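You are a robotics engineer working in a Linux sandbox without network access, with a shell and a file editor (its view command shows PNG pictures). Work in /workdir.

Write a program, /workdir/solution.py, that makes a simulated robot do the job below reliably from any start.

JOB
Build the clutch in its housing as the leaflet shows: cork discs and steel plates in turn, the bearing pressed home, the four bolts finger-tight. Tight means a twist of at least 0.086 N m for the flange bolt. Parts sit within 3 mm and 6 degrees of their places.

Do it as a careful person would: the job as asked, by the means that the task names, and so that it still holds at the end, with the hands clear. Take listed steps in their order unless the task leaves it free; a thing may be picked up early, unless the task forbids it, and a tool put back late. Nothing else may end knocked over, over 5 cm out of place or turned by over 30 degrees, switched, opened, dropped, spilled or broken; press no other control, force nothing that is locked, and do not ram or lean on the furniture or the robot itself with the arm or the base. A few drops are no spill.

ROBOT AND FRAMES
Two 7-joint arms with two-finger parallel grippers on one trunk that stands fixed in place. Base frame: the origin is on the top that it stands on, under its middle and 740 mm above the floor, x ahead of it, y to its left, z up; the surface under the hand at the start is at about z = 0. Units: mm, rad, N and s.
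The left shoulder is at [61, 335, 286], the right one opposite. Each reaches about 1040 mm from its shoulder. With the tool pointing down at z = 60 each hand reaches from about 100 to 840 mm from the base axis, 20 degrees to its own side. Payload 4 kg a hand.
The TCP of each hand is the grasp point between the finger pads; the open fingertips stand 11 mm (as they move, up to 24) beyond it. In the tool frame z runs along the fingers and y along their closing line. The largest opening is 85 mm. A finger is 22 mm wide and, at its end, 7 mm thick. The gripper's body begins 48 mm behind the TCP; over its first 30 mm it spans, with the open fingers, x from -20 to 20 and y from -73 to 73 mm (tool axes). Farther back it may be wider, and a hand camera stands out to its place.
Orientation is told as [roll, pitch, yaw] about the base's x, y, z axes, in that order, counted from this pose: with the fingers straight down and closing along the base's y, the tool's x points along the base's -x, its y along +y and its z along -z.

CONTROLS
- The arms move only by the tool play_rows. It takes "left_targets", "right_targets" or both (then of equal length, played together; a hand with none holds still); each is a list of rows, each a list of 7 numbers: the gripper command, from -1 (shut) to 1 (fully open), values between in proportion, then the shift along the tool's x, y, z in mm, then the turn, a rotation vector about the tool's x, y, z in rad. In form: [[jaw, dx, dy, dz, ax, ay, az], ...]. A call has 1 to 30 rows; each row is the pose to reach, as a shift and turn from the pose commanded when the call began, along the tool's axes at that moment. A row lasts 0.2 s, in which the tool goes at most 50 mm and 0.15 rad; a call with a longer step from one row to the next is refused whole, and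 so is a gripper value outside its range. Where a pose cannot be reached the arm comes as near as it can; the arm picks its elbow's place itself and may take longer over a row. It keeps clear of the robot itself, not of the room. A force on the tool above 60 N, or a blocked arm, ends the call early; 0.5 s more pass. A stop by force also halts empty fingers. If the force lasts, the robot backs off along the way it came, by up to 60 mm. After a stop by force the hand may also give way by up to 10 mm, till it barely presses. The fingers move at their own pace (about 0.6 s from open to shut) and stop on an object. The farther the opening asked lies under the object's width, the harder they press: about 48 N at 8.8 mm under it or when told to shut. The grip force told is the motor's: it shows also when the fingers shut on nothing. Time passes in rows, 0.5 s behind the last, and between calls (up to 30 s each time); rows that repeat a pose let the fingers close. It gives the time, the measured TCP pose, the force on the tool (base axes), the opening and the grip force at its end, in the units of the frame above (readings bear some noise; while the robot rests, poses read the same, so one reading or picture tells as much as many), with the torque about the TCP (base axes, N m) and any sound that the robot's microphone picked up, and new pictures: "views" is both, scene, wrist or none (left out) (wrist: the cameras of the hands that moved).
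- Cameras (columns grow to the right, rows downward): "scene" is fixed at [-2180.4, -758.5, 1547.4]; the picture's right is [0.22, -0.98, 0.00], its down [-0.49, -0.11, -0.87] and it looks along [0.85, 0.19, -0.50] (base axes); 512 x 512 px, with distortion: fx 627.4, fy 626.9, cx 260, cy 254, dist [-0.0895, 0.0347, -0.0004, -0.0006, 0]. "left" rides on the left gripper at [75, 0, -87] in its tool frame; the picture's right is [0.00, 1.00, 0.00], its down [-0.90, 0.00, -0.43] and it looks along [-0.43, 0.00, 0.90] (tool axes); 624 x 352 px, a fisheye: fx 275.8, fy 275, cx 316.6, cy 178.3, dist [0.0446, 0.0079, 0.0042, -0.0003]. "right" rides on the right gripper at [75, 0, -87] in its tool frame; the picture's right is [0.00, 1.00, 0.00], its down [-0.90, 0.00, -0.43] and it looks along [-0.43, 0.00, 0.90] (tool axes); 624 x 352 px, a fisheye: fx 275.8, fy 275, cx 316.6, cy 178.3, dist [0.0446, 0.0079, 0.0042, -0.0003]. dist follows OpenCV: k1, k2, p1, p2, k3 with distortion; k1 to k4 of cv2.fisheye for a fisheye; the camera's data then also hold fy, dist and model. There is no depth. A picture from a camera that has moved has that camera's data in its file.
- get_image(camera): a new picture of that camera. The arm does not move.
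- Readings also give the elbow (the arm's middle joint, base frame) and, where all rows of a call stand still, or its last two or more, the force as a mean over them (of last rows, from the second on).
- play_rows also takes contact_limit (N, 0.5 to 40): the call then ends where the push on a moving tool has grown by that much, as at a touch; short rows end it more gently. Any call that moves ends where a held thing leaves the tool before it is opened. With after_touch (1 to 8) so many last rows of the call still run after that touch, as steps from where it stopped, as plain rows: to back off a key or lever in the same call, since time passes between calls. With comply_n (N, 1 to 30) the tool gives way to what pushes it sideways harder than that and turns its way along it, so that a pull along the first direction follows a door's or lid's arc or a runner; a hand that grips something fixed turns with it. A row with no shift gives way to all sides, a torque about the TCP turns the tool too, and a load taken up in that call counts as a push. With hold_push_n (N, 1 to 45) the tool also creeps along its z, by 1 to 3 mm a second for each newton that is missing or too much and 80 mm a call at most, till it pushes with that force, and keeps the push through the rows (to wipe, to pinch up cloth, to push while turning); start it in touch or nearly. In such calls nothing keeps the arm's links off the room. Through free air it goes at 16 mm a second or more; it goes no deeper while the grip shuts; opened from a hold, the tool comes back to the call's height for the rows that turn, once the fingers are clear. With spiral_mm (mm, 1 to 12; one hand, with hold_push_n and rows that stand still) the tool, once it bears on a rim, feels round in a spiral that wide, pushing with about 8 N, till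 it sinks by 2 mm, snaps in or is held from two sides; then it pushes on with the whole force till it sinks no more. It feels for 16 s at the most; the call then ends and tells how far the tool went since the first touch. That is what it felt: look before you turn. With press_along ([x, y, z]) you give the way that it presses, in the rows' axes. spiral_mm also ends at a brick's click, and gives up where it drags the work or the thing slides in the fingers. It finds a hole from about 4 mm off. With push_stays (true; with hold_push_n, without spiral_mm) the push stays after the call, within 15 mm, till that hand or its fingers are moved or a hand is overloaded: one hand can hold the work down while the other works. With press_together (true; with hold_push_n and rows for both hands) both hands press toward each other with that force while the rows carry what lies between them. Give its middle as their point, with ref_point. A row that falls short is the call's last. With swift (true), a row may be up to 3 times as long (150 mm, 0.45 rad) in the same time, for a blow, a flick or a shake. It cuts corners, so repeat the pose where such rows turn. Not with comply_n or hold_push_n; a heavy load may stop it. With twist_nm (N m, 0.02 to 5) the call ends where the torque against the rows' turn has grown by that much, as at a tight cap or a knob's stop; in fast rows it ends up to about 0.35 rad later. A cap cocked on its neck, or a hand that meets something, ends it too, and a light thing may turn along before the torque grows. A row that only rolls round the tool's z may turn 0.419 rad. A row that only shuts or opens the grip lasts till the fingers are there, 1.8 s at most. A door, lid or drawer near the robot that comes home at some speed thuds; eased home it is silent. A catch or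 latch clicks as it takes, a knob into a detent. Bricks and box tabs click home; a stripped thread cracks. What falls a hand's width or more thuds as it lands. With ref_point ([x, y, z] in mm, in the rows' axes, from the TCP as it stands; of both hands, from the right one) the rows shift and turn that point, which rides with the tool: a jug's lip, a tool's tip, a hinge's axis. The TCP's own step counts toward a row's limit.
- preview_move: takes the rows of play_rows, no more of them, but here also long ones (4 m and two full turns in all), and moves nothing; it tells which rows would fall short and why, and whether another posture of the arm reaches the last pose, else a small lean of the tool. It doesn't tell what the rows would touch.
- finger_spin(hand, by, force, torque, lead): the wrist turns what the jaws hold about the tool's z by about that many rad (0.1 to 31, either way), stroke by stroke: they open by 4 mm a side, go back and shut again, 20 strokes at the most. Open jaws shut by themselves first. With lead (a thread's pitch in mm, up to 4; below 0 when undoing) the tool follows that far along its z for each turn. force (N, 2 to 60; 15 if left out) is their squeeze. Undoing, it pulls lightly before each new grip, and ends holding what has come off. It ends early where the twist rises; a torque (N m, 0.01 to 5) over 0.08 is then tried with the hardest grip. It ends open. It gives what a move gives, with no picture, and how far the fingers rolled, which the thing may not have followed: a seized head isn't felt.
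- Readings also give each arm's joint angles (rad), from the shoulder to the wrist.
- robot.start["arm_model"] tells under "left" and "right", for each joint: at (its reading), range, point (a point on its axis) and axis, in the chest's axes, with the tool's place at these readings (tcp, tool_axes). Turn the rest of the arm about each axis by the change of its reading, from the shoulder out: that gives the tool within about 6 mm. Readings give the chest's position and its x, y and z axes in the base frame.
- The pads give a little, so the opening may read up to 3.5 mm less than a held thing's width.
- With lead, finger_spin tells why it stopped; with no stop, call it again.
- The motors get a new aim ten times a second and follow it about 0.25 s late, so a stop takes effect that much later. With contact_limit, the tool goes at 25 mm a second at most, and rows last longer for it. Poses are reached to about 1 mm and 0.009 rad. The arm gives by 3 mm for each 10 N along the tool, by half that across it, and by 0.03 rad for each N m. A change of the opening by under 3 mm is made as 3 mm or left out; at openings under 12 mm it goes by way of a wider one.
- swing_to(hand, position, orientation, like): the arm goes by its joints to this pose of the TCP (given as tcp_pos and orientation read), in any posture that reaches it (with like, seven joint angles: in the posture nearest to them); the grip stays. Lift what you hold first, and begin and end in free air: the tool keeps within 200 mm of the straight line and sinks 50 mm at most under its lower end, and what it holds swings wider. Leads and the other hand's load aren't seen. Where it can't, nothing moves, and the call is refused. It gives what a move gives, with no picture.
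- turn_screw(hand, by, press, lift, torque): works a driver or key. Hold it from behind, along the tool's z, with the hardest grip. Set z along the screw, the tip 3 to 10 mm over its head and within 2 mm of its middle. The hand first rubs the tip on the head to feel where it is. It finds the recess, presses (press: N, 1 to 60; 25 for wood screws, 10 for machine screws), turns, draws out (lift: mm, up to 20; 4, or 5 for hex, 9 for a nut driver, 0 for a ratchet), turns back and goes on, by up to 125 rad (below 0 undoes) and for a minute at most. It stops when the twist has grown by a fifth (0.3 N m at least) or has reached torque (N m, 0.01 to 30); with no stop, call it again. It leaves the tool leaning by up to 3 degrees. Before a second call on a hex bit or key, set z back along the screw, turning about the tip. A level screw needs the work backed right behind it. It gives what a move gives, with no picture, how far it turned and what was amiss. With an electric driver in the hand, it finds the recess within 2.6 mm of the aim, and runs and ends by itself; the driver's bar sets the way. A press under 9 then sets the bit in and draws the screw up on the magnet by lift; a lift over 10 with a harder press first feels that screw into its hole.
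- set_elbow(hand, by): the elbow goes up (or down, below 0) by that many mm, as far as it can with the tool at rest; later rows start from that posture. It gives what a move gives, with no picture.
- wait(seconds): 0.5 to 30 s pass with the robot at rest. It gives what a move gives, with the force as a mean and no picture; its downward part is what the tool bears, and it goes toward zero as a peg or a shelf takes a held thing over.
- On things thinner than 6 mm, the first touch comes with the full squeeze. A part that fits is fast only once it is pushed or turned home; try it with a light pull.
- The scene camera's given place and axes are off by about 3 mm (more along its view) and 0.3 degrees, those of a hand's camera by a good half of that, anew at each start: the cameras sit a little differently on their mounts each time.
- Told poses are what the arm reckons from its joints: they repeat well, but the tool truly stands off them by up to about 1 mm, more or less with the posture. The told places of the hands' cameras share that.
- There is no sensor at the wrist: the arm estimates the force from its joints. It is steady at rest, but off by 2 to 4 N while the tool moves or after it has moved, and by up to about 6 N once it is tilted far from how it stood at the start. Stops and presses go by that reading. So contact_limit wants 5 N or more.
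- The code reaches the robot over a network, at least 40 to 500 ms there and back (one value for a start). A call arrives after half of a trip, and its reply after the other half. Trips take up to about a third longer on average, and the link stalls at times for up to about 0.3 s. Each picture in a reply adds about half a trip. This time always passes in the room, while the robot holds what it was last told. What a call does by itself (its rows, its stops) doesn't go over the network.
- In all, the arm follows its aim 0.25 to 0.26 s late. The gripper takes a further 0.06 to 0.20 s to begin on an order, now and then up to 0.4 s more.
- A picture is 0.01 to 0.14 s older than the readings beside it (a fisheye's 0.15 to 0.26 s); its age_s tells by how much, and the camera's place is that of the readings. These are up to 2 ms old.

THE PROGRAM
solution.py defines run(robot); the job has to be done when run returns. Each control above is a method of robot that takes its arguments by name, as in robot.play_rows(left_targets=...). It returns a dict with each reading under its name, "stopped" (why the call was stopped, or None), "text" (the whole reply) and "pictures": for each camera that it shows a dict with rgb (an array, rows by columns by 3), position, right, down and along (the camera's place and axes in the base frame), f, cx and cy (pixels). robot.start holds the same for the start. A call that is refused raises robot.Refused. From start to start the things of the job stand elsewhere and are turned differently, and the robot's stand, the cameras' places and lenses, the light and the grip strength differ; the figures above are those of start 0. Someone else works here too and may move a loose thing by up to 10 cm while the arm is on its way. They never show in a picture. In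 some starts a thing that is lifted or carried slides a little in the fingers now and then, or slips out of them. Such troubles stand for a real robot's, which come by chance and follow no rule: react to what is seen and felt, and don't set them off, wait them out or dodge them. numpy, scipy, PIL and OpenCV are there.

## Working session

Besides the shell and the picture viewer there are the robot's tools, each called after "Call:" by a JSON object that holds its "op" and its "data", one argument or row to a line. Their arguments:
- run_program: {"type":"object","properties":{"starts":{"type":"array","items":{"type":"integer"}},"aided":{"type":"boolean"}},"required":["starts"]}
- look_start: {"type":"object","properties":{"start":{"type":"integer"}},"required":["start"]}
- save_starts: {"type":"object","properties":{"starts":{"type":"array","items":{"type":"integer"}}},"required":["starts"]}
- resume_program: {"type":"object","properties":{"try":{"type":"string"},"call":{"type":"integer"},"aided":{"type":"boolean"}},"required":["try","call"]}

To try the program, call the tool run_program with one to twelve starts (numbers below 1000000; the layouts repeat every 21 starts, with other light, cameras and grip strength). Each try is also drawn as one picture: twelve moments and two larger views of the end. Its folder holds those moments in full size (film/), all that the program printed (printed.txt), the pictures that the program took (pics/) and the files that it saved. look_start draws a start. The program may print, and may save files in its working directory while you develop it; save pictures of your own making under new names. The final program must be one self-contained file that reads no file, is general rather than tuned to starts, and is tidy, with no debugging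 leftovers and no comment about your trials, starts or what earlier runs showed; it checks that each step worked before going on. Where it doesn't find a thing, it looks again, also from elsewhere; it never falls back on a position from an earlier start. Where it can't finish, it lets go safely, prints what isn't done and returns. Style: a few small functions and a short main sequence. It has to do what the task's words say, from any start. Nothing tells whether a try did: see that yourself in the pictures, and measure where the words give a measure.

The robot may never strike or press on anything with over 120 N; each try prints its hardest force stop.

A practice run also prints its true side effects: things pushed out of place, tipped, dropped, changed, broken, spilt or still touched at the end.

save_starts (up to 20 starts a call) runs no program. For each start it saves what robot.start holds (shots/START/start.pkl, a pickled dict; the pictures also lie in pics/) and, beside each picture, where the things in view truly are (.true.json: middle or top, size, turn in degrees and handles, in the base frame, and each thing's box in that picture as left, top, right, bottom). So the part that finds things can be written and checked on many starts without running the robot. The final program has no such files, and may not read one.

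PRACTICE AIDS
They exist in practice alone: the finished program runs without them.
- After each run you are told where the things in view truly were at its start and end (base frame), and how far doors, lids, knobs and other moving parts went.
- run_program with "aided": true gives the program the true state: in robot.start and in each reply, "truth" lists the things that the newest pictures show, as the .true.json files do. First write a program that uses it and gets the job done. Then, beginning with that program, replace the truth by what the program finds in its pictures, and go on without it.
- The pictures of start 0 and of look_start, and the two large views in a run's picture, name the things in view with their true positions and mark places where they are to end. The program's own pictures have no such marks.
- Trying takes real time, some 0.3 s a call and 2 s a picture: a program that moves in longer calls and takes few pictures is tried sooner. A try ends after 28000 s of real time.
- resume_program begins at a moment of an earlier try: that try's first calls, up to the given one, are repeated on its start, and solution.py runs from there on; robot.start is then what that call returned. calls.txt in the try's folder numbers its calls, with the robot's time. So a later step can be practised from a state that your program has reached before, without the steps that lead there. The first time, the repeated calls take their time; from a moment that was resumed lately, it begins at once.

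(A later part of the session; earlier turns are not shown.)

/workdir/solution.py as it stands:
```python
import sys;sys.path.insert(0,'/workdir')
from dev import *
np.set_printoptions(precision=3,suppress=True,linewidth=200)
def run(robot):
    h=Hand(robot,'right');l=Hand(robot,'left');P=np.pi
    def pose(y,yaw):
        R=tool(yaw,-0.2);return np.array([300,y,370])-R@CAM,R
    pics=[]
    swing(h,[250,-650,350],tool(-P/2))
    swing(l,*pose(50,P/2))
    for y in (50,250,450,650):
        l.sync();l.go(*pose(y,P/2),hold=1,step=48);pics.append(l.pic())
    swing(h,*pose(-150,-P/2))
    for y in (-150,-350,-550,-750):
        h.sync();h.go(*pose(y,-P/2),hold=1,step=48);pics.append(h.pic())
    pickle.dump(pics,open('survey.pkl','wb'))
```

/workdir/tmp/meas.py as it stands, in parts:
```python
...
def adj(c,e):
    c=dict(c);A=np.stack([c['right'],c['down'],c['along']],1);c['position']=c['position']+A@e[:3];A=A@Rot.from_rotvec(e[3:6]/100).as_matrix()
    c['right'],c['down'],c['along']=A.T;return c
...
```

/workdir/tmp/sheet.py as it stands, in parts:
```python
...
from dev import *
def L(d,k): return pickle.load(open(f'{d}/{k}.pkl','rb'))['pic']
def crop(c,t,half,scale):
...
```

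```bash
cd /workdir
mkdir -p src; cat > src/a_geometry.py <<'E'
"""Builds the clutch in its housing, step by step as the leaflet shows.

Poses are 4 x 4 matrices in the base frame, in mm. Parts are found by their colour in the hand
cameras' pictures and then measured by fitting their outlines.
"""
from dataclasses import dataclass, field
from itertools import product

import cv2
import numpy as np
from numpy import cos, pi, radians, sin
from numpy.linalg import inv, norm
from scipy import ndimage
from scipy.spatial.transform import Rotation

UP = np.array([0.0, 0.0, 1.0])


class Trouble(Exception):
    """A step did not work; it may be tried again."""


# ---------------------------------------------------------------- geometry

def turn(x=0.0, y=0.0, z=0.0):
    """The pose that turns by this rotation vector."""
    pose = np.eye(4)
    pose[:3, :3] = cv2.Rodrigues(np.array([x, y, z], float))[0]
    return pose


def shift(x=0.0, y=0.0, z=0.0):
    pose = np.eye(4)
    pose[:3, 3] = x, y, z
    return pose


def moved(pose, points):
    return np.asarray(points, float) @ pose[:3, :3].T + pose[:3, 3]


def rotvec(pose):
    return Rotation.from_matrix(pose[:3, :3]).as_rotvec()


def nudged(pose, step):
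    """The pose shifted by step[:3] and turned by step[3:] about its own origin, in base axes."""
    return shift(*(pose[:3, 3] + step[:3])) @ turn(*step[3:]) @ shift(*-pose[:3, 3]) @ pose


def step_between(start, end):
    return np.r_[end[:3, 3] - start[:3, 3], rotvec(end @ inv(start))]


def unit(vectors):
    return vectors / (norm(vectors, axis=-1, keepdims=True) + 1e-12)


def angle_between(a, b):
    return np.arccos(np.clip(unit(a) @ unit(b), -1, 1))


def aimed(axis):
    """The least turn that points z along this axis."""
    side = np.cross(UP, axis)
    return turn(*(unit(side) if norm(side) > 1e-9 else np.array([1, 0, 0])) * angle_between(UP, axis))


def around(count, first=0.0):
    return first + np.arange(count) * 2 * pi / count


def wrapped(angle, period=2 * pi):
    return (angle + period / 2) % period - period / 2


def heading(pose):
    return np.arctan2(pose[1, 0], pose[0, 0])


def lean(pose):
    return angle_between(pose[:3, 2], UP)


def gap(a, b):
    """The level distance between two poses."""
    return norm(a[:2, 3] - b[:2, 3])


DOWN = turn(y=pi)


def tool_axes(yaw, pitch=0.0):
    """The tool pointing down, its camera looking toward yaw; pitch swings the fingers that way."""
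    return turn(z=yaw) @ turn(y=-pitch) @ DOWN
E
cat > src/b_parts.py <<'E'


# ---------------------------------------------------------------- the parts' shapes

def arc(radius, z, angles=None, at=(0, 0)):
    """Points on a level circle, each with its tangent."""
    a = around(max(14, int(radius * 1.3))) if angles is None else np.ravel(angles)
    return np.c_[at[0] + radius * cos(a), at[1] + radius * sin(a), z + 0 * a, -sin(a), cos(a), 0 * a]


def line(start, end, count):
    start, end = np.array(start, float), np.array(end, float)
    points = start + (np.arange(count)[:, None] + 0.5) / count * (end - start)
    return np.c_[points, np.tile(unit(end - start), (count, 1))]


def repeated(count, *edges, first=0.0):
    """The edges, repeated evenly round the z axis."""
    edges = np.vstack(edges)
    return np.vstack([np.c_[moved(turn(z=a), edges[:, :3]), moved(turn(z=a), edges[:, 3:])]
                      for a in around(count, first)])


@dataclass
class Kind:
    """A kind of part, standing on its origin the way it is built in."""
    name: str
    tubes: list          # its body: (inner radius, outer radius, bottom, top, x, y)
    edges: np.ndarray    # points on its sharp edges, with tangents
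    folds: int = 0       # how many ways round it fits; 0 for any
    sides: list = ()     # the tubes whose walls show as an outline

    def __post_init__(self):
        self.tubes = np.array([tuple(tube) + (0, 0)[:6 - len(tube)] for tube in self.tubes], float)
        self.radius, self.height = self.tubes[:, 1].max(), self.tubes[:, 3].max()
        self.small = self.radius < 12

    def distance(self, points):
        """About how far points in the part's frame lie outside it; below 0 inside."""
        inner, outer, bottom, top, x, y = self.tubes.T
        r = np.hypot(points[..., :1] - x, points[..., 1:2] - y)
        z = points[..., 2:]
        radial = np.maximum(r - outer, np.where(inner > 0, inner - r, -outer))
        return np.maximum(radial, np.maximum(z - top, bottom - z)).min(-1)

    def outline(self, eye):
        """The edges, and the walls' outlines as seen from eye in the part's frame."""
        walls = [self.edges]
        for _, radius, bottom, top, x, y in self.tubes[list(self.sides)]:
            facing = np.arctan2(eye[1] - y, eye[0] - x)
            spread = np.arccos(radius / max(np.hypot(eye[0] - x, eye[1] - y), radius))
            for a in (facing - spread, facing + spread) if spread else ():
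                at = x + radius * cos(a), y + radius * sin(a)
                walls.append(line((*at, bottom + 1), (*at, top - 1), int(min(8, (top - bottom) / 1.6))))
        return np.vstack(walls)


POSTS = [(24 * cos(a), 24 * sin(a)) for a in around(4, pi / 4)]
RIM, FLOOR = 68.0, 34.0
WALL = radians(np.linspace(9, 36, 6))
HEX = 7.5 * cos(pi / 6), 7.5 * sin(pi / 6)

HOUSING = Kind('housing', [(56, 61.5, FLOOR, RIM), (0, 66, 0, FLOOR), (0, 8, FLOOR, 62)], np.vstack([
    repeated(8, arc(61.5, RIM, WALL), arc(57.5, RIM, WALL)), arc(6.9, 62),
    repeated(4, line((80, -78, 8), (80, 78, 8), 14))]), 4)
WASHER = Kind('thrust washer', [(11, 20, 0, 4)], np.vstack([arc(20, 3.7), arc(11.4, 4)]))
CENTRE = Kind('clutch centre',
              [(8, 54, 0, 4.5), (33, 37, 0, 27), (8, 15, 0, 23)] + [(3, 5, 0, 54, *at) for at in POSTS],
              np.vstack([arc(53.6, 4.5), arc(32.7, 27), arc(36.8, 27), arc(15, 23)]
                        + [arc(3, 54, at=at) for at in POSTS]), 4)
CORK = Kind('cork disc', [(43.5, 55, 0, 3)], np.vstack([arc(43.5, 3), repeated(
    8, arc(55, 3, radians(np.linspace(10, 35, 5))), line((61, -5, 2.5), (61, 5, 2.5), 3),
    line((56, 6, 2.5), (60.5, 6, 2.5), 2), line((56, -6, 2.5), (60.5, -6, 2.5), 2))]), 8)
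STEEL = Kind('steel plate', [(37.5, 54, 0, 2)], np.vstack([arc(54, 2), repeated(
    16, arc(41, 2, radians([-2, 2])), arc(37.5, 2, radians([8.5, 14])),
    line((38.5, 3.6, 2), (40, 3.6, 2), 1), line((38.5, -3.6, 2), (40, -3.6, 2), 1))]), 16)
PLATE = Kind('spring plate', [(6, 55, 0, 8), (11, 14.5, 8, 18)], np.vstack(
    [arc(55, 8), arc(14.5, 18), arc(12, 18)] + [arc(5.35, 8, at=at) for at in POSTS]), 4)
BEARING = Kind('bearing', [(0, 11, 0, 9)],
               np.vstack([arc(10.9, 8.5, around(24)), arc(10.9, 0.5, around(24))]), sides=[0])
PIN = Kind('lifter pin', [(0, 7, 7, 17), (0, 4, 0, 7)],
           np.vstack([arc(r, z, around(20)) for r, z in ((6.8, 16.7), (7, 7), (3.6, 0.3))]), sides=[0, 1])
SPRING = Kind('spring', [(0, 8, 0, 24)], np.vstack([arc(8, z, around(24)) for z in (0.3, 23.7)]), sides=[0])
BOLT = Kind('flange bolt', [(0, 9.5, 16, 18), (0, 3, 0, 16), (0, 6.5, 18, 25.5)], np.vstack([
    arc(9.5, 16, around(28)), arc(9.5, 18, around(28)), arc(2.6, 0.2, around(12)),
    repeated(6, line((HEX[0], -HEX[1], 25.5), (*HEX, 25.5), 3), line((*HEX, 19), (*HEX, 25), 3))]), 6, [1])


@dataclass(eq=False)
class Thing:
    kind: Kind
    pose: np.ndarray
    score: float = 0.0

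    def distance(self, points):
        return self.kind.distance(moved(inv(self.pose), points))

    @property
    def middle(self):
        return moved(self.pose, (0, 0, self.kind.height / 2))
E
cat > src/c_view.py <<'E'


# ---------------------------------------------------------------- pictures

MOUNT = shift(75, 0, -87.3) @ turn(y=-radians(25.5)) @ turn(z=pi / 2)
PAD_EDGES = repeated(1, *[edge for s in (1, -1) for edge in (
    line((11, s * 49.4, -25), (11, s * 49.4, -1), 8), line((11, s * 44.2, -25), (11, s * 44.2, 7), 8),
    line((11, s * 44.5, -25.8), (11, s * 48.2, -25.8), 4), line((11, s * 42.8, 8.1), (11, s * 44.2, 8.1), 3),
    line((-11, s * 42.8, -13), (-11, s * 42.8, 8), 8), line((-7, s * 42.55, 11.3), (7, s * 42.55, 11.3), 6))])


def tip(opening):
    """How far the fingertips stand beyond the TCP."""
    return np.sqrt(57.0 ** 2 - (opening / 2 - 5.6) ** 2) - 32.6


def finger_distance(points, opening):
    """About how far points in the tool's frame lie outside the fingers."""
    p = np.abs(points - (0, 0, tip(opening) - 100)) - (0, opening / 2, 0)
    boxes = ((11, 7, 100), (7.5, 13, 95), (15, 19, 62), (15, 34, 56))
    return np.min([np.max([p[..., 0] - x, p[..., 1] - y, -p[..., 1], p[..., 2] - z], 0) for x, y, z in boxes], 0)


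class View:
    """A hand camera's picture, with where the camera and the fingers were."""

    def __init__(self, picture, mount=MOUNT, opening=85.0):
        told = np.eye(4)
        told[:3] = np.array([picture[key] for key in ('right', 'down', 'along', 'position')]).T
        told[:3, :3] = Rotation.from_matrix(told[:3, :3]).as_matrix()
        self.tool = told @ inv(MOUNT)
        self.pose = self.tool @ mount
        self.opening = opening
        self.focal = np.array([picture['f'], picture['fy']])
        self.centre = np.array([picture['cx'], picture['cy']])
        self.bend = np.r_[np.array(picture['dist'])[::-1], 1]
        self.rgb = cv2.GaussianBlur(np.asarray(picture['rgb'], np.float32), (0, 0), 0.6)

    @property
    def eye(self):
        return self.pose[:3, 3]

    def project(self, points):
        p = (points - self.eye) @ self.pose[:3, :3]
        r = np.hypot(p[..., 0], p[..., 1]) + 1e-9
        angle = np.arctan2(r, p[..., 2])
        return self.centre + self.focal * p[..., :2] * (angle * np.polyval(self.bend, angle ** 2) / r)[..., None]

    def ray(self, pixels):
        p = (np.asarray(pixels) - self.centre) / self.focal
        angle = bent = norm(p, axis=-1, keepdims=True) + 1e-9
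        for _ in range(8):
            angle = bent / np.polyval(self.bend, angle ** 2)
        return np.concatenate([p * sin(angle) / bent, cos(angle)], -1) @ self.pose[:3, :3].T

    def on_level(self, pixels, z):
        ray = self.ray(pixels)
        return self.eye + ray * (z - self.eye[2]) / np.minimum(ray[..., 2:], -0.05)

    def shows(self, pixels):
        size = np.array(self.rgb.shape[1::-1])
        return ((pixels > 3) & (pixels < size - 4)).all(-1) & (norm(pixels - self.centre, axis=-1) < 300)

    def sample(self, image, pixels):
        """The image's values at the pixels."""
        at = [pixels[..., 1], pixels[..., 0]]
        layers = [ndimage.map_coordinates(layer, at, order=1, mode='nearest') for layer in cv2.split(image)]
        return layers[0] if image.ndim == 2 else np.stack(layers, -1)

    def sees(self, points, things=()):
        """Which of the points are in the picture and hidden by neither the fingers nor the things."""
        steps = np.r_[1:8:0.7, 8:70:1.8][:, None]
        path = points[:, None] + steps * unit(self.eye - points)[:, None]
        clear = self.shows(self.project(points))
        for thing in things:
            clear &= thing.distance(path).min(1) > -0.35
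        steps = np.r_[50:140:2.0][:, None]
        path = self.eye + np.minimum(steps, norm(points - self.eye, axis=1)[:, None, None] - 1.5) * unit(
            points - self.eye)[:, None]
        return clear & (finger_distance(moved(inv(self.tool), path), self.opening).min(1) > 0.4)

    def across(self, edges):
        """The edge points' pixels, and the directions across the edges there."""
        pixels = self.project(edges[..., :3])
        along = unit(self.project(edges[..., :3] + 0.05 * edges[..., 3:]) - pixels)
        return pixels, along[..., ::-1] * (-1, 1)

    def find_edges(self, edges, reach):
        """For each edge point, how many pixels off the picture's edge lies, and how strong that is."""
        pixels, normal = self.across(edges)
        steps = np.arange(-reach - 1.5, reach + 1.51, 0.5)
        profile = self.sample(self.rgb, pixels[:, None] + steps[:, None] * normal[:, None])
        slope = norm(profile[:, 4:] - profile[:, :-4], axis=-1)
        before, here, after, steps = slope[:, :-2], slope[:, 1:-1], slope[:, 2:], steps[3:-3]
        peaks = np.where((here >= before) & (here >= after), np.sqrt(here) * np.exp(-0.5 * (steps / reach) ** 2), 0)
        best = np.arange(len(edges)), peaks.argmax(1)
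        between = (after - before)[best] / (2 * (2 * here - before - after)[best] + 1e-6)
        return steps[best[1]] + 0.5 * np.clip(between, -1, 1), np.where(peaks[best] > 0, here[best], 0)

    def pull(self, edges, reach, about):
        """Weighted rows (Jacobian | offset) for the step about a point that lays the edges on the picture's."""
        points = edges[:, :3]
        pixels, normal = self.across(edges)
        offset, strength = self.find_edges(edges, reach)
        slope = np.stack([((self.project(points + d) - pixels) * normal).sum(1) for d in np.eye(3) * 0.01], 1) * 100
        weight = np.clip(strength / 20 - 0.3, 0, 1)
        return np.c_[slope, np.cross(points - about, slope), offset] * weight[:, None], weight


def placed(pose, edges):
    return np.c_[moved(pose, edges[:, :3]), edges[:, 3:] @ pose[:3, :3].T]


def visible_edges(thing, view, others=()):
    """The thing's edges that the view shows; of a small thing, only its outline against the ground."""
    edges = placed(thing.pose, thing.kind.outline(moved(inv(thing.pose), view.eye)))
    edges = edges[view.sees(edges[:, :3], [thing, *others])]
    if thing.kind.small:
        behind = edges[:, None, :3] + np.r_[1:28:0.7][:, None] * unit(edges[:, :3] - view.eye)[:, None]
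        edges = edges[thing.distance(behind).min(1) > -0.35]
    return edges


def robust_step(pulls, reach, off, give):
    """The step that best meets the pulls, while off + step stays within about give."""
    rows, weight = (np.concatenate(part) for part in zip(*pulls))
    step = np.zeros(6)
    for _ in range(5):
        miss = (rows[:, 6] - rows[:, :6] @ step) / (weight + 1e-6)
        trusted = rows[:, :6].T / (1 + (miss / (0.3 * reach)) ** 2)
        step = np.linalg.solve(trusted @ rows[:, :6] + np.diag(give ** -2), trusted @ rows[:, 6] - off * give ** -2)
    return step


def fit(thing, views, others=(), give=(10, 10, 10, 0.3, 0.3, 0.3), reaches=(4, 3, 2, 1.5, 1.5)):
    """The thing, moved so that its edges lie on the views'; its score is the share of them that do."""
    result = Thing(thing.kind, thing.pose)
    for reach in reaches:
        pulls = [view.pull(visible_edges(result, view, others), reach, result.pose[:3, 3]) for view in views]
        step = robust_step(pulls, reach, step_between(thing.pose, result.pose), np.array(give, float))
        result.pose = nudged(result.pose, step)
    found = np.hstack([view.find_edges(visible_edges(result, view, others), 1.5) for view in views])
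    result.score = ((np.abs(found[0]) < 0.9) & (found[1] > 9)).sum() / max(found.shape[1], 15)
    return result


def calibrated_mount(pictures):
    """Where the camera truly sits on its hand, from the open fingers in its pictures."""
    view = View(pictures[0])
    view.rgb = 255 * (np.median([View(p).rgb for p in pictures], 0) / 255) ** 0.6
    view.pose = MOUNT
    guesses = [shift(*d) for d in product(np.arange(-5, 5.1, 0.6), repeat=3)]
    fingers = guesses[np.argmax(edge_match(view, np.array([placed(g, PAD_EDGES) for g in guesses])))]
    for reach in (2, 1.5, 1.5, 1.5):
        pulls = [view.pull(placed(fingers, PAD_EDGES), reach, fingers[:3, 3])]
        give = np.r_[10, 10, 10, [0.004] * 3]
        fingers = nudged(fingers, robust_step(pulls, reach, step_between(np.eye(4), fingers), give))
    return inv(fingers) @ MOUNT


def edge_match(view, edges, width=1.0):
    """For many sets of edge points at once: how well each set lies on the picture's edges."""
    pixels, normal = view.across(edges)
    image = cv2.GaussianBlur(view.rgb, (0, 0), 0.6 * width)
    change = norm(view.sample(image, pixels + width * normal) - view.sample(image, pixels - width * normal), axis=-1)
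    return (np.sqrt(np.minimum(change, 70)) * view.shows(pixels)).mean(-1)
E
cat > build.sh <<'E'
cd /workdir; cat src/*.py > main.py
E
sh build.sh; cat > tmp/t.py <<'E'
import sys;sys.path.insert(0,'/workdir')
from main import *
import pickle,glob,os,json,time
from scipy.optimize import least_squares
np.set_printoptions(precision=2,suppress=True,linewidth=200)
def L(d,k): return pickle.load(open(f'{d}/{k}.pkl','rb'))['pic']
def save(n,im): cv2.imwrite(n,np.ascontiguousarray(np.clip(im,0,255).astype('u1')[...,::-1]))
def grid(ims,n):
    ims=list(ims)
    while len(ims)%n: ims.append(np.zeros_like(ims[0]))
    return np.vstack([np.hstack(ims[i:i+n]) for i in range(0,len(ims),n)])
def show(v,at,things=(),half=100,size=400,text=''):
    o=v.project(np.array(at,float));s=size/2/half
    M=np.array([[-s,0,size/2+s*o[0]],[0,-s,size/2+s*o[1]]])
    im=np.clip(cv2.warpAffine(v.rgb,M,(size,size),flags=cv2.INTER_CUBIC),0,255).astype('u1')
    for t in things:
        for u in v.project(visible_edges(t,v,[x for x in things if x is not t])[:,:3])@M[:,:2].T+M[:,2]:
            cv2.circle(im,(int(u[0]*8),int(u[1]*8)),7,(255,0,0),-1,cv2.LINE_AA,3)
    if text: cv2.putText(im,text,(4,16),0,.55,(255,255,0),1,cv2.LINE_AA)
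    return im
def desc(T): return f'{T[:3,3].round(2)} lean {np.degrees(lean(T)):.1f} yaw {np.degrees(heading(T)):.1f}'
E
cat > tmp/a.py <<'E'
from t import *
d='runs/003_start1'
sv=pickle.load(open('runs/005_start1/survey.pkl','rb'))
t0=time.time();ml,mr=calibrated_mount(sv[:4]),calibrated_mount(sv[4:]);print(time.time()-t0)
for m in (ml,mr): print(step_between(np.eye(4),inv(MOUNT)@m)*[1,1,1,100,100,100])
print([tip(w) for w in (85,60.5,30.5,0)])
ims=[]
for kind,T,names,m in [(HOUSING,shift(276,0,0),[f'hous{k}' for k in range(6)],mr),(CENTRE,shift(435,-23,0),[f'cen{k}' for k in range(5)],mr),(PLATE,shift(137,-152,0)@turn(z=radians(2)),[f'plate{k}' for k in range(4)],ml),(STEEL,shift(244,-168,12)@turn(z=radians(-83)),['pin0','pin1'],ml),(CORK,shift(396,165,12)@turn(z=radians(-42)),['cork1'],ml),(WASHER,shift(418,425,16),['wash0','wash1'],ml),(BEARING,shift(540,-216,0),['bear0','bear1'],mr),(SPRING,shift(501,287,0),['spr0','spr1'],ml)]:
    vs=[View(L(d,k),m) for k in names]
    for v in vs:
        r=fit(Thing(kind,T),[v]);print(kind.name,desc(r.pose),round(r.score,2))
    r=fit(Thing(kind,T),vs);print(kind.name,'ALL',desc(r.pose),round(r.score,2))
    ims.append(show(vs[0],r.middle,[r],half=max(40,kind.radius*2.3),size=450))
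save('tmp/a.png',grid(ims,4))
E
python3 tmp/a.py
```

```text
0.657038688659668
[-0.46 -0.71  1.01 -0.06 -0.06 -0.18]
[ 0.99 -0.85 -0.7   0.    0.05 -0.13]
[np.float64(10.844102016269133), np.float64(18.79433334522396), np.float64(23.577197331301605), np.float64(24.12424525720902)]
housing [277.01   0.3    0.25] lean 0.8 yaw 0.1 0.85
housing [276.89   0.23   0.48] lean 0.2 yaw 0.8 0.89
housing [276.15   0.48   0.47] lean 0.7 yaw -0.2 0.84
housing [276.58   0.37   0.76] lean 0.7 yaw 0.1 0.82
housing [276.47  -0.53   0.38] lean 0.1 yaw 1.7 0.73
housing [276.52   1.01   0.2 ] lean 0.2 yaw 2.0 0.72
housing ALL [276.74   0.33  -0.02] lean 0.9 yaw -0.1 0.65
clutch centre [435.7  -22.46   0.4 ] lean 0.0 yaw -0.4 0.86
clutch centre [434.52 -22.3    0.32] lean 0.2 yaw -0.5 0.91
clutch centre [434.68 -22.32   0.69] lean 0.1 yaw -0.4 0.98
clutch centre [435.17 -23.25   0.23] lean 0.3 yaw -0.5 0.84
clutch centre [434.39 -22.34   0.11] lean 0.1 yaw -0.4 0.86
clutch centre ALL [434.92 -22.39  -0.24] lean 0.2 yaw -0.5 0.75
spring plate [ 136.58 -151.87   -0.31] lean 0.1 yaw 2.1 0.94
spring plate [ 137.03 -151.63   -0.19] lean 0.1 yaw 2.0 0.9
spring plate [ 136.34 -151.62    0.06] lean 0.2 yaw 1.9 0.87
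spring plate [ 136.49 -152.45    0.19] lean 0.1 yaw 2.0 0.86
spring plate ALL [ 136.71 -151.81    0.31] lean 0.2 yaw 1.9 0.78
steel plate [ 244.61 -167.56   11.87] lean 0.1 yaw -83.4 0.81
steel plate [ 244.36 -167.56   12.29] lean 0.0 yaw -83.3 0.79
steel plate ALL [ 244.51 -167.58   12.07] lean 0.1 yaw -83.4 0.78
cork disc [396.06 164.82  12.5 ] lean 0.4 yaw -42.1 0.92
cork disc ALL [396.06 164.82  12.5 ] lean 0.4 yaw -42.1 0.92
thrust washer [418.17 425.47  15.65] lean 1.7 yaw -0.0 0.92
thrust washer [417.83 424.78  16.4 ] lean 0.4 yaw 0.0 0.8
thrust washer ALL [418.32 425.39  16.43] lean 1.5 yaw -0.0 0.72
bearing [ 541.9  -215.38   -1.45] lean 13.0 yaw 0.0 0.94
bearing [ 539.83 -215.62   -0.05] lean 3.9 yaw -0.0 0.79
bearing ALL [ 539.41 -215.53    0.28] lean 4.6 yaw -0.0 0.77
spring [499.87 287.92  -7.23] lean 1.7 yaw 0.0 0.75
spring [499.71 287.53  -0.11] lean 4.2 yaw -0.0 0.77
spring ALL [500.19 287.63   0.65] lean 7.9 yaw -0.1 0.71
```

View /workdir/tmp/a.png

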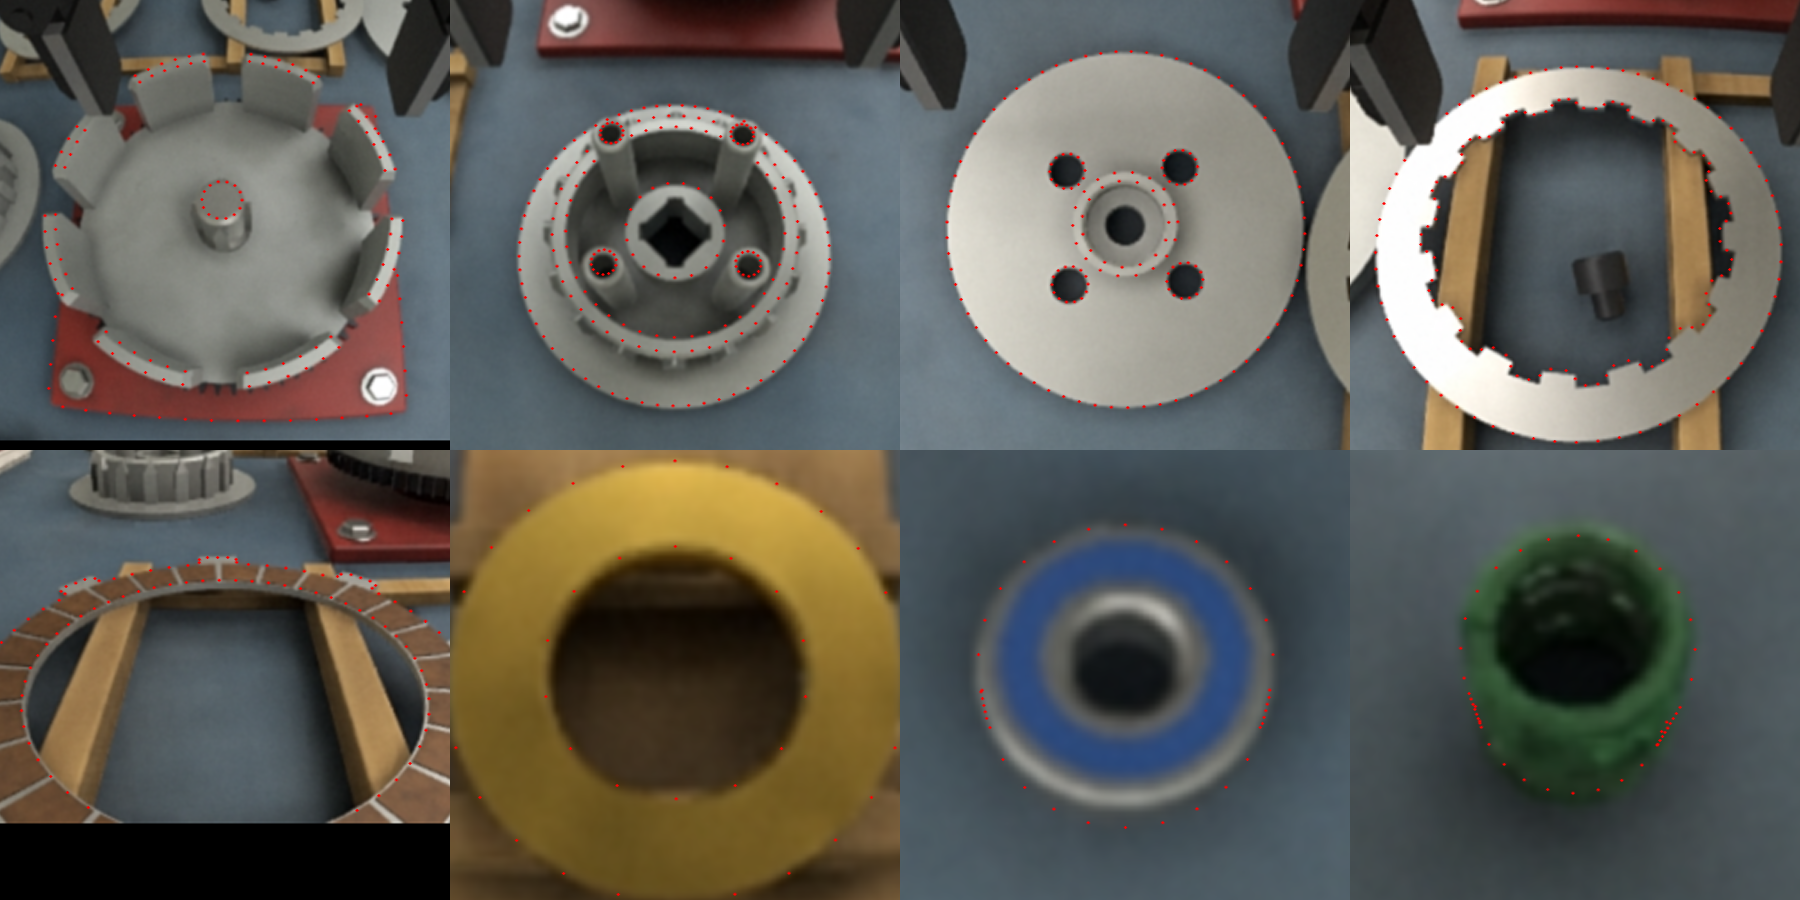

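```bash
cd /workdir; cat > src/d_hand.py <<'E'


# ---------------------------------------------------------------- the hands

SHOULDER = np.array([60.0, 330.0, 285.8])
UPPER_ARM, FOREARM, WRIST = 420.8, 314.3, 309.5
JOINT_RANGE = np.array([3.05, 2.19, 3.05, 2.53, 3.05, 2.04, 3.05])
MIRROR = np.diag([1.0, -1.0, 1.0, 1.0])


def posture(side, tool, swivel=0.0):
    """The joint angles, elbow and wrist for a tool pose, the elbow up or swivelled; None if out of reach."""
    flip = np.eye(4) if side == 'left' else MIRROR
    tool = flip @ tool @ flip
    wrist = tool[:3, 3] - WRIST * tool[:3, 2] - SHOULDER
    bend = (wrist @ wrist - UPPER_ARM ** 2 - FOREARM ** 2) / (2 * UPPER_ARM * FOREARM)
    if abs(bend) > 0.97:
        return None
    bend = np.arccos(bend)
    rise = angle_between(UP, wrist) - np.arctan2(FOREARM * sin(bend), UPPER_ARM + FOREARM * cos(bend))
    upper = turn(*unit(wrist) * swivel) @ turn(z=np.arctan2(wrist[1], wrist[0])) @ turn(y=rise)
    ahead = np.sign(upper[2, 0]) * -1
    hand = inv(upper @ turn(y=bend)) @ tool @ turn(z=pi)
    joints = np.array([
        -np.arctan2(ahead * upper[1, 2], ahead * upper[0, 2]), ahead * np.arccos(min(upper[2, 2], 1)),
        np.arctan2(ahead * upper[2, 1], -ahead * upper[2, 0]), bend, np.arctan2(hand[1, 2], hand[0, 2]),
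        np.arccos(min(hand[2, 2], 1)), np.arctan2(hand[2, 1], -hand[2, 0])])
    if abs(joints[4]) > pi / 2:
        joints[4:] = wrapped(joints[4] + pi), -joints[5], wrapped(joints[6] + pi)
    return joints, moved(flip, SHOULDER + UPPER_ARM * upper[:3, 2]), moved(flip, SHOULDER + wrist)


class Hand:
    def __init__(self, robot, side):
        self.robot, self.side = robot, side
        self.mount = MOUNT
        self.reply = robot.start
        self.asked = self.opening

    def reading(self, name):
        return np.array(self.reply[f'{self.side}_{name}'], float)

    @property
    def pose(self):
        roll, pitch, yaw = self.reading('orientation')
        return shift(*self.reading('tcp_pos')) @ turn(z=yaw) @ turn(y=pitch) @ turn(x=roll) @ DOWN

    @property
    def opening(self):
        return float(self.reading('grip_width'))

    def play(self, poses, **options):
        """Plays tool poses, given in the tool's own frame; tells whether nothing stopped them."""
        jaw = float(np.clip(self.asked / 42.5 - 1, -1, 1))
        rows = [[jaw, *pose[:3, 3].tolist(), *rotvec(pose).tolist()] for pose in poses]
        self.reply = self.robot.play_rows(**{f'{self.side}_targets': rows}, **options)
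        return not self.reply['stopped']

    def move(self, target, pace=45.0, **options):
        """Goes straight to the target, by pace mm a row; tells whether nothing stopped it."""
        while True:
            start = self.pose
            step = step_between(start, target)
            count = int(max(norm(step[:3]) / pace, norm(step[3:]) / 0.13)) + 1
            poses = [inv(start) @ nudged(start, step * k / count) for k in range(1, min(count, 28) + 1)]
            free = self.play(poses + poses[-1:], **options)
            if count <= 28 or not free or 'out of reach' in self.reply['text']:
                return free

    def settle(self, target, pace=45.0):
        """Goes to the target and corrects until the readings say it is there."""
        for _ in range(4):
            self.move(target, pace)
            miss = step_between(self.pose, target)
            if norm(miss[:3]) < 0.3 and norm(miss[3:]) < 0.006:
                break

    def swing(self, target, joints):
        angles = Rotation.from_matrix((target @ DOWN)[:3, :3]).as_euler('xyz')
        self.reply = self.robot.swing_to(hand=self.side, position=target[:3, 3].tolist(),
                                         orientation=angles.tolist(), like=joints.tolist())

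    def grip(self, opening):
        self.asked = opening
        self.play([np.eye(4)] * 3)

    def picture(self):
        return self.robot.get_image(camera=self.side)['pictures'][self.side]

    def look(self):
        return View(self.picture(), self.mount, self.opening)
E
sh build.sh; cat > lab.py <<'E'
import sys;sys.path.insert(0,'/workdir');sys.path.insert(0,'/workdir/tmp')
from t import *
def st(h,t=''):
    print(f"{t} [{h.reply['clock']}] {h.side[0]} p{h.reading('tcp_pos')} o{h.reply[h.side+'_orientation']} F{h.reading('force')} M{h.reading('moment')} w{h.opening} g{h.reading('grip_force')}",h.reply['stopped'] or '', [l for l in h.reply['text'].split('\n') if ':' not in l[:32] and 'allow a turn' not in l or 'sound' in l or 'heard' in l] or '')
def up(h,z=170):
    T=h.pose.copy()
    if T[2,3]<z: T[2,3]=z;h.move(T)
def go(h,T,z=170):
    up(h,z);A=T.copy();A[2,3]=max(z,T[2,3]);q=posture(h.side,A)[0];h.swing(A,q);h.settle(T)
def hands(robot):
    sv=pickle.load(open('/workdir/runs/005_start1/survey.pkl','rb'))
    l,r=Hand(robot,'left'),Hand(robot,'right');l.mount,r.mount=calibrated_mount(sv[:4]),calibrated_mount(sv[4:]);return l,r
def vpose(t,yaw,dist=140,off=0.35,pitch=0):
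    R=tool_axes(yaw,pitch);return shift(*(np.array(t,float)-R[:3,:3]@(MOUNT[:3,3]+dist*np.array([-sin(off),0,cos(off)]))))@R
def truth(robot,names):
    for t in robot.get_image(camera='scene')['truth']:
        if any(n in t['name'] for n in names): print('   TRUE',t['name'],t['centre'],t['yaw'],t['tilt'])
E
cat > solution.py <<'E'
import sys;sys.path.insert(0,'/workdir')
from lab import *
def run(robot):
    l,r=hands(robot);ims=[]
    go(r,shift(300,-600,300)@tool_axes(pi))
    # repeatability: camera pose against tcp reading
    go(l,vpose([276,0,50],pi,150));A=[];B=[];T0=l.pose
    for k in range(6):
        l.move(nudged(T0,np.r_[np.random.randn(3)*4,0,0,0]));v=l.look();H=fit(Thing(HOUSING,shift(276,0,0)),[v],give=(9,9,9,1e-3,1e-3,1e-3))
        A.append(H.pose[:3,3]);B.append((l.pose@inv(v.tool)@H.pose)[:3,3])
    print('cam',np.mean(A,0),np.std(A,0),'tcp',np.mean(B,0),np.std(B,0))
    H=Thing(HOUSING,shift(*np.mean(A,0)))
    def take(kind,T,grasp,w,yaw):
        go(l,vpose(moved(T,(0,0,kind.height/2)),yaw,150));l.grip(85 if kind is CENTRE else w+14);t=fit(Thing(kind,T),[l.look()]);print(kind.name,desc(t.pose),t.score)
        G=grasp(t.pose);l.settle(shift(z=25)@G);l.move(G,10);st(l,'at');l.grip(0);st(l,'gripped');l.move(shift(z=25)@G,10)
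        hold=inv(G)@t.pose;v=l.look();h=fit(Thing(kind,v.tool@hold),[v]);print(' in hand',step_between(v.tool@hold,h.pose),h.score);ims.append(show(v,h.middle,[h],150));return inv(v.tool)@h.pose
    def put(kind,hold,goal,z0,z1,w):
        go(l,shift(z=z0+4)@goal@inv(hold))
        v=l.look();h=fit(Thing(kind,v.tool@hold),[v]);hh=fit(H,[v],[h],give=(9,9,9,1e-3,1e-3,1e-3));print(' in hand',step_between(v.tool@hold,h.pose),h.score,'housing',step_between(H.pose,hh.pose),hh.score)
        ims.append(show(v,h.middle,[h,hh],150));hold=inv(v.tool)@h.pose
        l.settle(shift(z=z0+2)@goal@inv(hold));l.move(shift(z=z1)@goal@inv(hold),4,contact_limit=8);st(l,'down');print('  part z',(l.pose@hold)[2,3])
        l.grip(l.opening+w);up(l,150);v=l.look();ims.append(show(v,H.pose[:3,3]+[0,0,50],[],120));truth(robot,[kind.name])
    hold=take(WASHER,shift(418,425,16),lambda T:shift(*T[:3,3])@shift(z=tip(40)-1)@tool_axes(pi),40,pi)
    put(WASHER,hold,H.pose@turn(z=heading(tool_axes(pi)@hold)),64,35.5,10)
    hold=take(CENTRE,shift(435,-23,0),lambda T:T@shift(z=34+tip(58))@tool_axes(pi*.75),58,pi*.75)
    put(CENTRE,hold,H.pose,64,36,12)
    def wall(r0,r1,a): return lambda T:T@turn(z=a)@shift((r0+r1)/2,0,tip(12)-1)@tool_axes(pi/2)
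    hold=take(CORK,shift(396,165,12)@turn(z=radians(-42+45)),wall(42.1,55,radians(67.5)),13,pi)
    put(CORK,hold,H.pose,72,69.7,6)
    hold=take(STEEL,shift(394,-169,12)@turn(z=radians(-55+45)),wall(37,54,radians(90+11.25)),17,pi)
    put(STEEL,hold,H.pose,72,69.7,6)
    save('sheet.png',grid(ims,4))
E
```

```text
(no output)
```

Call:
{"op": "run_program", "data": {
  "starts": [1],
  "aided": true
}}

```text
start 1: the program ran to its end; ended at 158 s after 138 calls; force stops 0; side effects: none; picture: runs/006_start1/film.png
truly, at the start (base frame, mm): thrust washer middle [418.0, 425.0, 18.0], turned -90.0 degrees; clutch centre middle [435.0, -23.0, 27.0], turned -90.0 degrees; cork disc middle [246.0, 165.0, 14.0], turned -78.0 degrees; plain steel plate middle [244.0, -168.0, 13.0], turned -83.0 degrees; cork disc middle [246.0, 315.0, 14.0], turned -60.0 degrees; plain steel plate middle [243.0, -318.0, 13.0], turned -69.0 degrees; cork disc middle [396.0, 165.0, 14.0], turned -42.0 degrees; plain steel plate middle [394.0, -169.0, 13.0], turned -55.0 degrees; cork disc middle [396.0, 315.0, 14.0], turned -24.0 degrees; spring plate middle [137.0, -152.0, 9.0], turned 92.0 degrees; lifter pin middle [252.0, -182.0, 7.0], turned 44.0 degrees; green spring middle [212.0, 513.0, 12.0], turned 142.0 degrees; green spring middle [501.0, 287.0, 12.0], turned 88.0 degrees; green spring middle [585.0, 388.0, 12.0], turned -111.0 degrees; green spring middle [351.0, 496.0, 12.0], turned -172.0 degrees; release bearing middle [540.0, -216.0, 5.0], turned 41.0 degrees
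truly, at the end (base frame, mm): thrust washer middle [418.0, 426.0, 18.0], turned -90.0 degrees; clutch centre middle [276.0, 0.0, 65.0], turned -91.0 degrees; cork disc middle [245.0, 165.0, 14.0], turned -78.0 degrees; plain steel plate middle [244.0, -168.0, 13.0], turned -83.0 degrees; cork disc middle [246.0, 315.0, 14.0], turned -60.0 degrees; plain steel plate middle [243.0, -318.0, 13.0], turned -69.0 degrees; cork disc middle [276.0, 0.0, 43.0], turned -45.0 degrees; plain steel plate middle [276.0, 0.0, 46.0], turned -46.0 degrees; cork disc middle [396.0, 314.0, 14.0], turned -24.0 degrees; spring plate middle [137.0, -152.0, 9.0], turned 92.0 degrees; lifter pin middle [252.0, -182.0, 7.0], turned 44.0 degrees; green spring middle [212.0, 513.0, 12.0], turned 142.0 degrees; green spring middle [501.0, 287.0, 12.0], turned 88.0 degrees; green spring middle [585.0, 388.0, 12.0], turned -111.0 degrees; green spring middle [351.0, 496.0, 12.0], turned -172.0 degrees; release bearing middle [540.0, -216.0, 5.0], turned 41.0 degrees
4
   TRUE thrust washer [418.0, 426.0, 18.0] -90.0 0
clutch centre [435.11 -23.01   0.42] lean 0.2 yaw -0.4 0.8935185185185185
at [77.3] l p[435.4 -22.8  53.5] o[-0.002, 0.004, 2.351] F[-0.5 -1.5  0.6] M[0.09 0.22 0.3 ] w85.2 g0.0  
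gripped [79.4] l p[435.2 -22.7  53.9] o[-0.002, 0.004, 2.351] F[ 0.7 -0.7  0.9] M[-0.1   0.31  0.24] w58.8 g34.2  
 in hand [ 0.37 -0.38 -0.27 -0.   -0.   -0.  ] 0.8837209302325582
 in hand [-0.04  0.02  0.01  0.    0.    0.  ] 0.8372093023255814 housing [ 0.18 -0.43  0.06  0.    0.    0.  ] 0.7938144329896907
down [90.6] l p[276.6   0.   96.6] o[0.002, 0.003, 2.359] F[ 0.2 -1.7 -3.6] M[-0.02  0.09  0.32] w58.8 g33.8 stopped in row 8 (left hand): the force on the tool changed by as much as was asked; the commanded pose now lies on the row's line, as far along as the tool got 
  part z 42.96043951660657
   TRUE clutch centre [276.0, 0.0, 65.0] -90.0 0
cork disc [396.46 165.53  12.42] lean 0.1 yaw 3.0 0.9051094890510949
at [108.1] l p[412.7 210.9  36.2] o[0.0, 0.007, 2.796] F[ 0.1 -1.6  0.9] M[0.14 0.16 0.23] w27.5 g0.1  
gripped [109.7] l p[412.7 210.9  36.5] o[-0.002, 0.009, 2.796] F[ 0.5 -1.8  1.7] M[0.18 0.17 0.22] w12.5 g34.2  
 in hand [ 0.65  0.34 -0.69  0.    0.    0.02] 0.9230769230769231
 in hand [ 0.14  0.03  0.1   0.   -0.    0.  ] 0.8846153846153846 housing [ 0.2  -0.05 -0.89 -0.    0.   -0.  ] 0.7093023255813954
down [124.3] l p[295.3  44.2  93.5] o[0.003, 0.0, 2.732] F[ 0.2 -1.7  1.4] M[0.   0.22 0.38] w12.5 g33.8  
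  part z 69.65777179885299
   TRUE cork disc [245.0, 165.0, 14.0] -78.0 0
   TRUE cork disc [246.0, 315.0, 14.0] -60.0 0
   TRUE cork disc [276.0, 0.0, 43.0] -45.0 0
   TRUE cork disc [396.0, 314.0, 14.0] -24.0 0
steel plate [ 394.97 -168.13   12.23] lean 0.2 yaw -10.4 0.8675496688741722
at [140.3] l p[ 394.2 -122.1   35.3] o[0.002, -0.005, -3.126] F[ 0.4 -1.9  0.1] M[0.2  0.18 0.24] w31.5 g0.1  
gripped [141.8] l p[ 394.2 -122.1   35.5] o[0.002, -0.005, -3.126] F[ 0.5 -2.1  0.3] M[0.17 0.17 0.22] w15.5 g33.8  
 in hand [ 0.22 -0.22 -0.06 -0.   -0.01  0.  ] 0.7767857142857143
 in hand [ 0.29  0.07  0.26 -0.    0.    0.  ] 0.8482142857142857 housing [ 0.11  0.47 -0.38 -0.    0.   -0.  ] 0.7692307692307693
down [154.7] l p[266.7  44.5  93.6] o[-0.007, -0.002, -2.944] F[ 1.8 -2.8 -0.3] M[0.29 0.5  0.2 ] w15.5 g34.0  
  part z 70.08076901471172
   TRUE plain steel plate [244.0, -168.0, 13.0] -83.0 0
   TRUE plain steel plate [243.0, -318.0, 13.0] -69.0 0
   TRUE plain steel plate [276.0, 0.0, 46.0] -46.0 0
```

```bash
cd /workdir; head -12 runs/006_start1/printed.txt | cut -c1-250
```

```text
cam [276.68   0.22   0.47] [0.14 0.31 0.27] tcp [276.44   0.22   0.62] [0.09 0.22 0.1 ]
thrust washer [418.31 425.46  16.2 ] lean 0.8 yaw 0.0 1.0
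at [42.4] l p[418.1 426.   37.9] o[0.0, 0.002, -3.142] F[-0.7 -1.8  0.8] M[0.02 0.06 0.2 ] w54.5 g0.1  
gripped [43.9] l p[418.2 426.   38.8] o[0.0, 0.002, 3.142] F[-0.1 -2.   2.6] M[0.15 0.2  0.15] w40.0 g33.4  
 in hand [-2.34  0.12  0.35 -0.05  0.1  -0.  ] 0.5
 in hand [-0.24 -0.8  -0.31 -0.01 -0.01  0.  ] 0.058823529411764705 housing [ 0.07  0.1  -0.05  0.    0.   -0.  ] 0.8
down [61.0] l p[277.7  -0.2  87.1] o[-0.052, 0.088, 3.14] F[ 1.2 -0.8  0.8] M[-0.13  0.35  0.3 ] w0.0 g26.9 stopped in row 3 (left hand): the force on the tool changed by as much as was asked; the commanded pose now lies on the row's line, as far alo
  part z 65.49588872282344
   TRUE thrust washer [418.0, 426.0, 18.0] -90.0 0
clutch centre [435.11 -23.01   0.42] lean 0.2 yaw -0.4 0.8935185185185185
at [77.3] l p[435.4 -22.8  53.5] o[-0.002, 0.004, 2.351] F[-0.5 -1.5  0.6] M[0.09 0.22 0.3 ] w85.2 g0.0  
gripped [79.4] l p[435.2 -22.7  53.9] o[-0.002, 0.004, 2.351] F[ 0.7 -0.7  0.9] M[-0.1   0.31  0.24] w58.8 g34.2  
```

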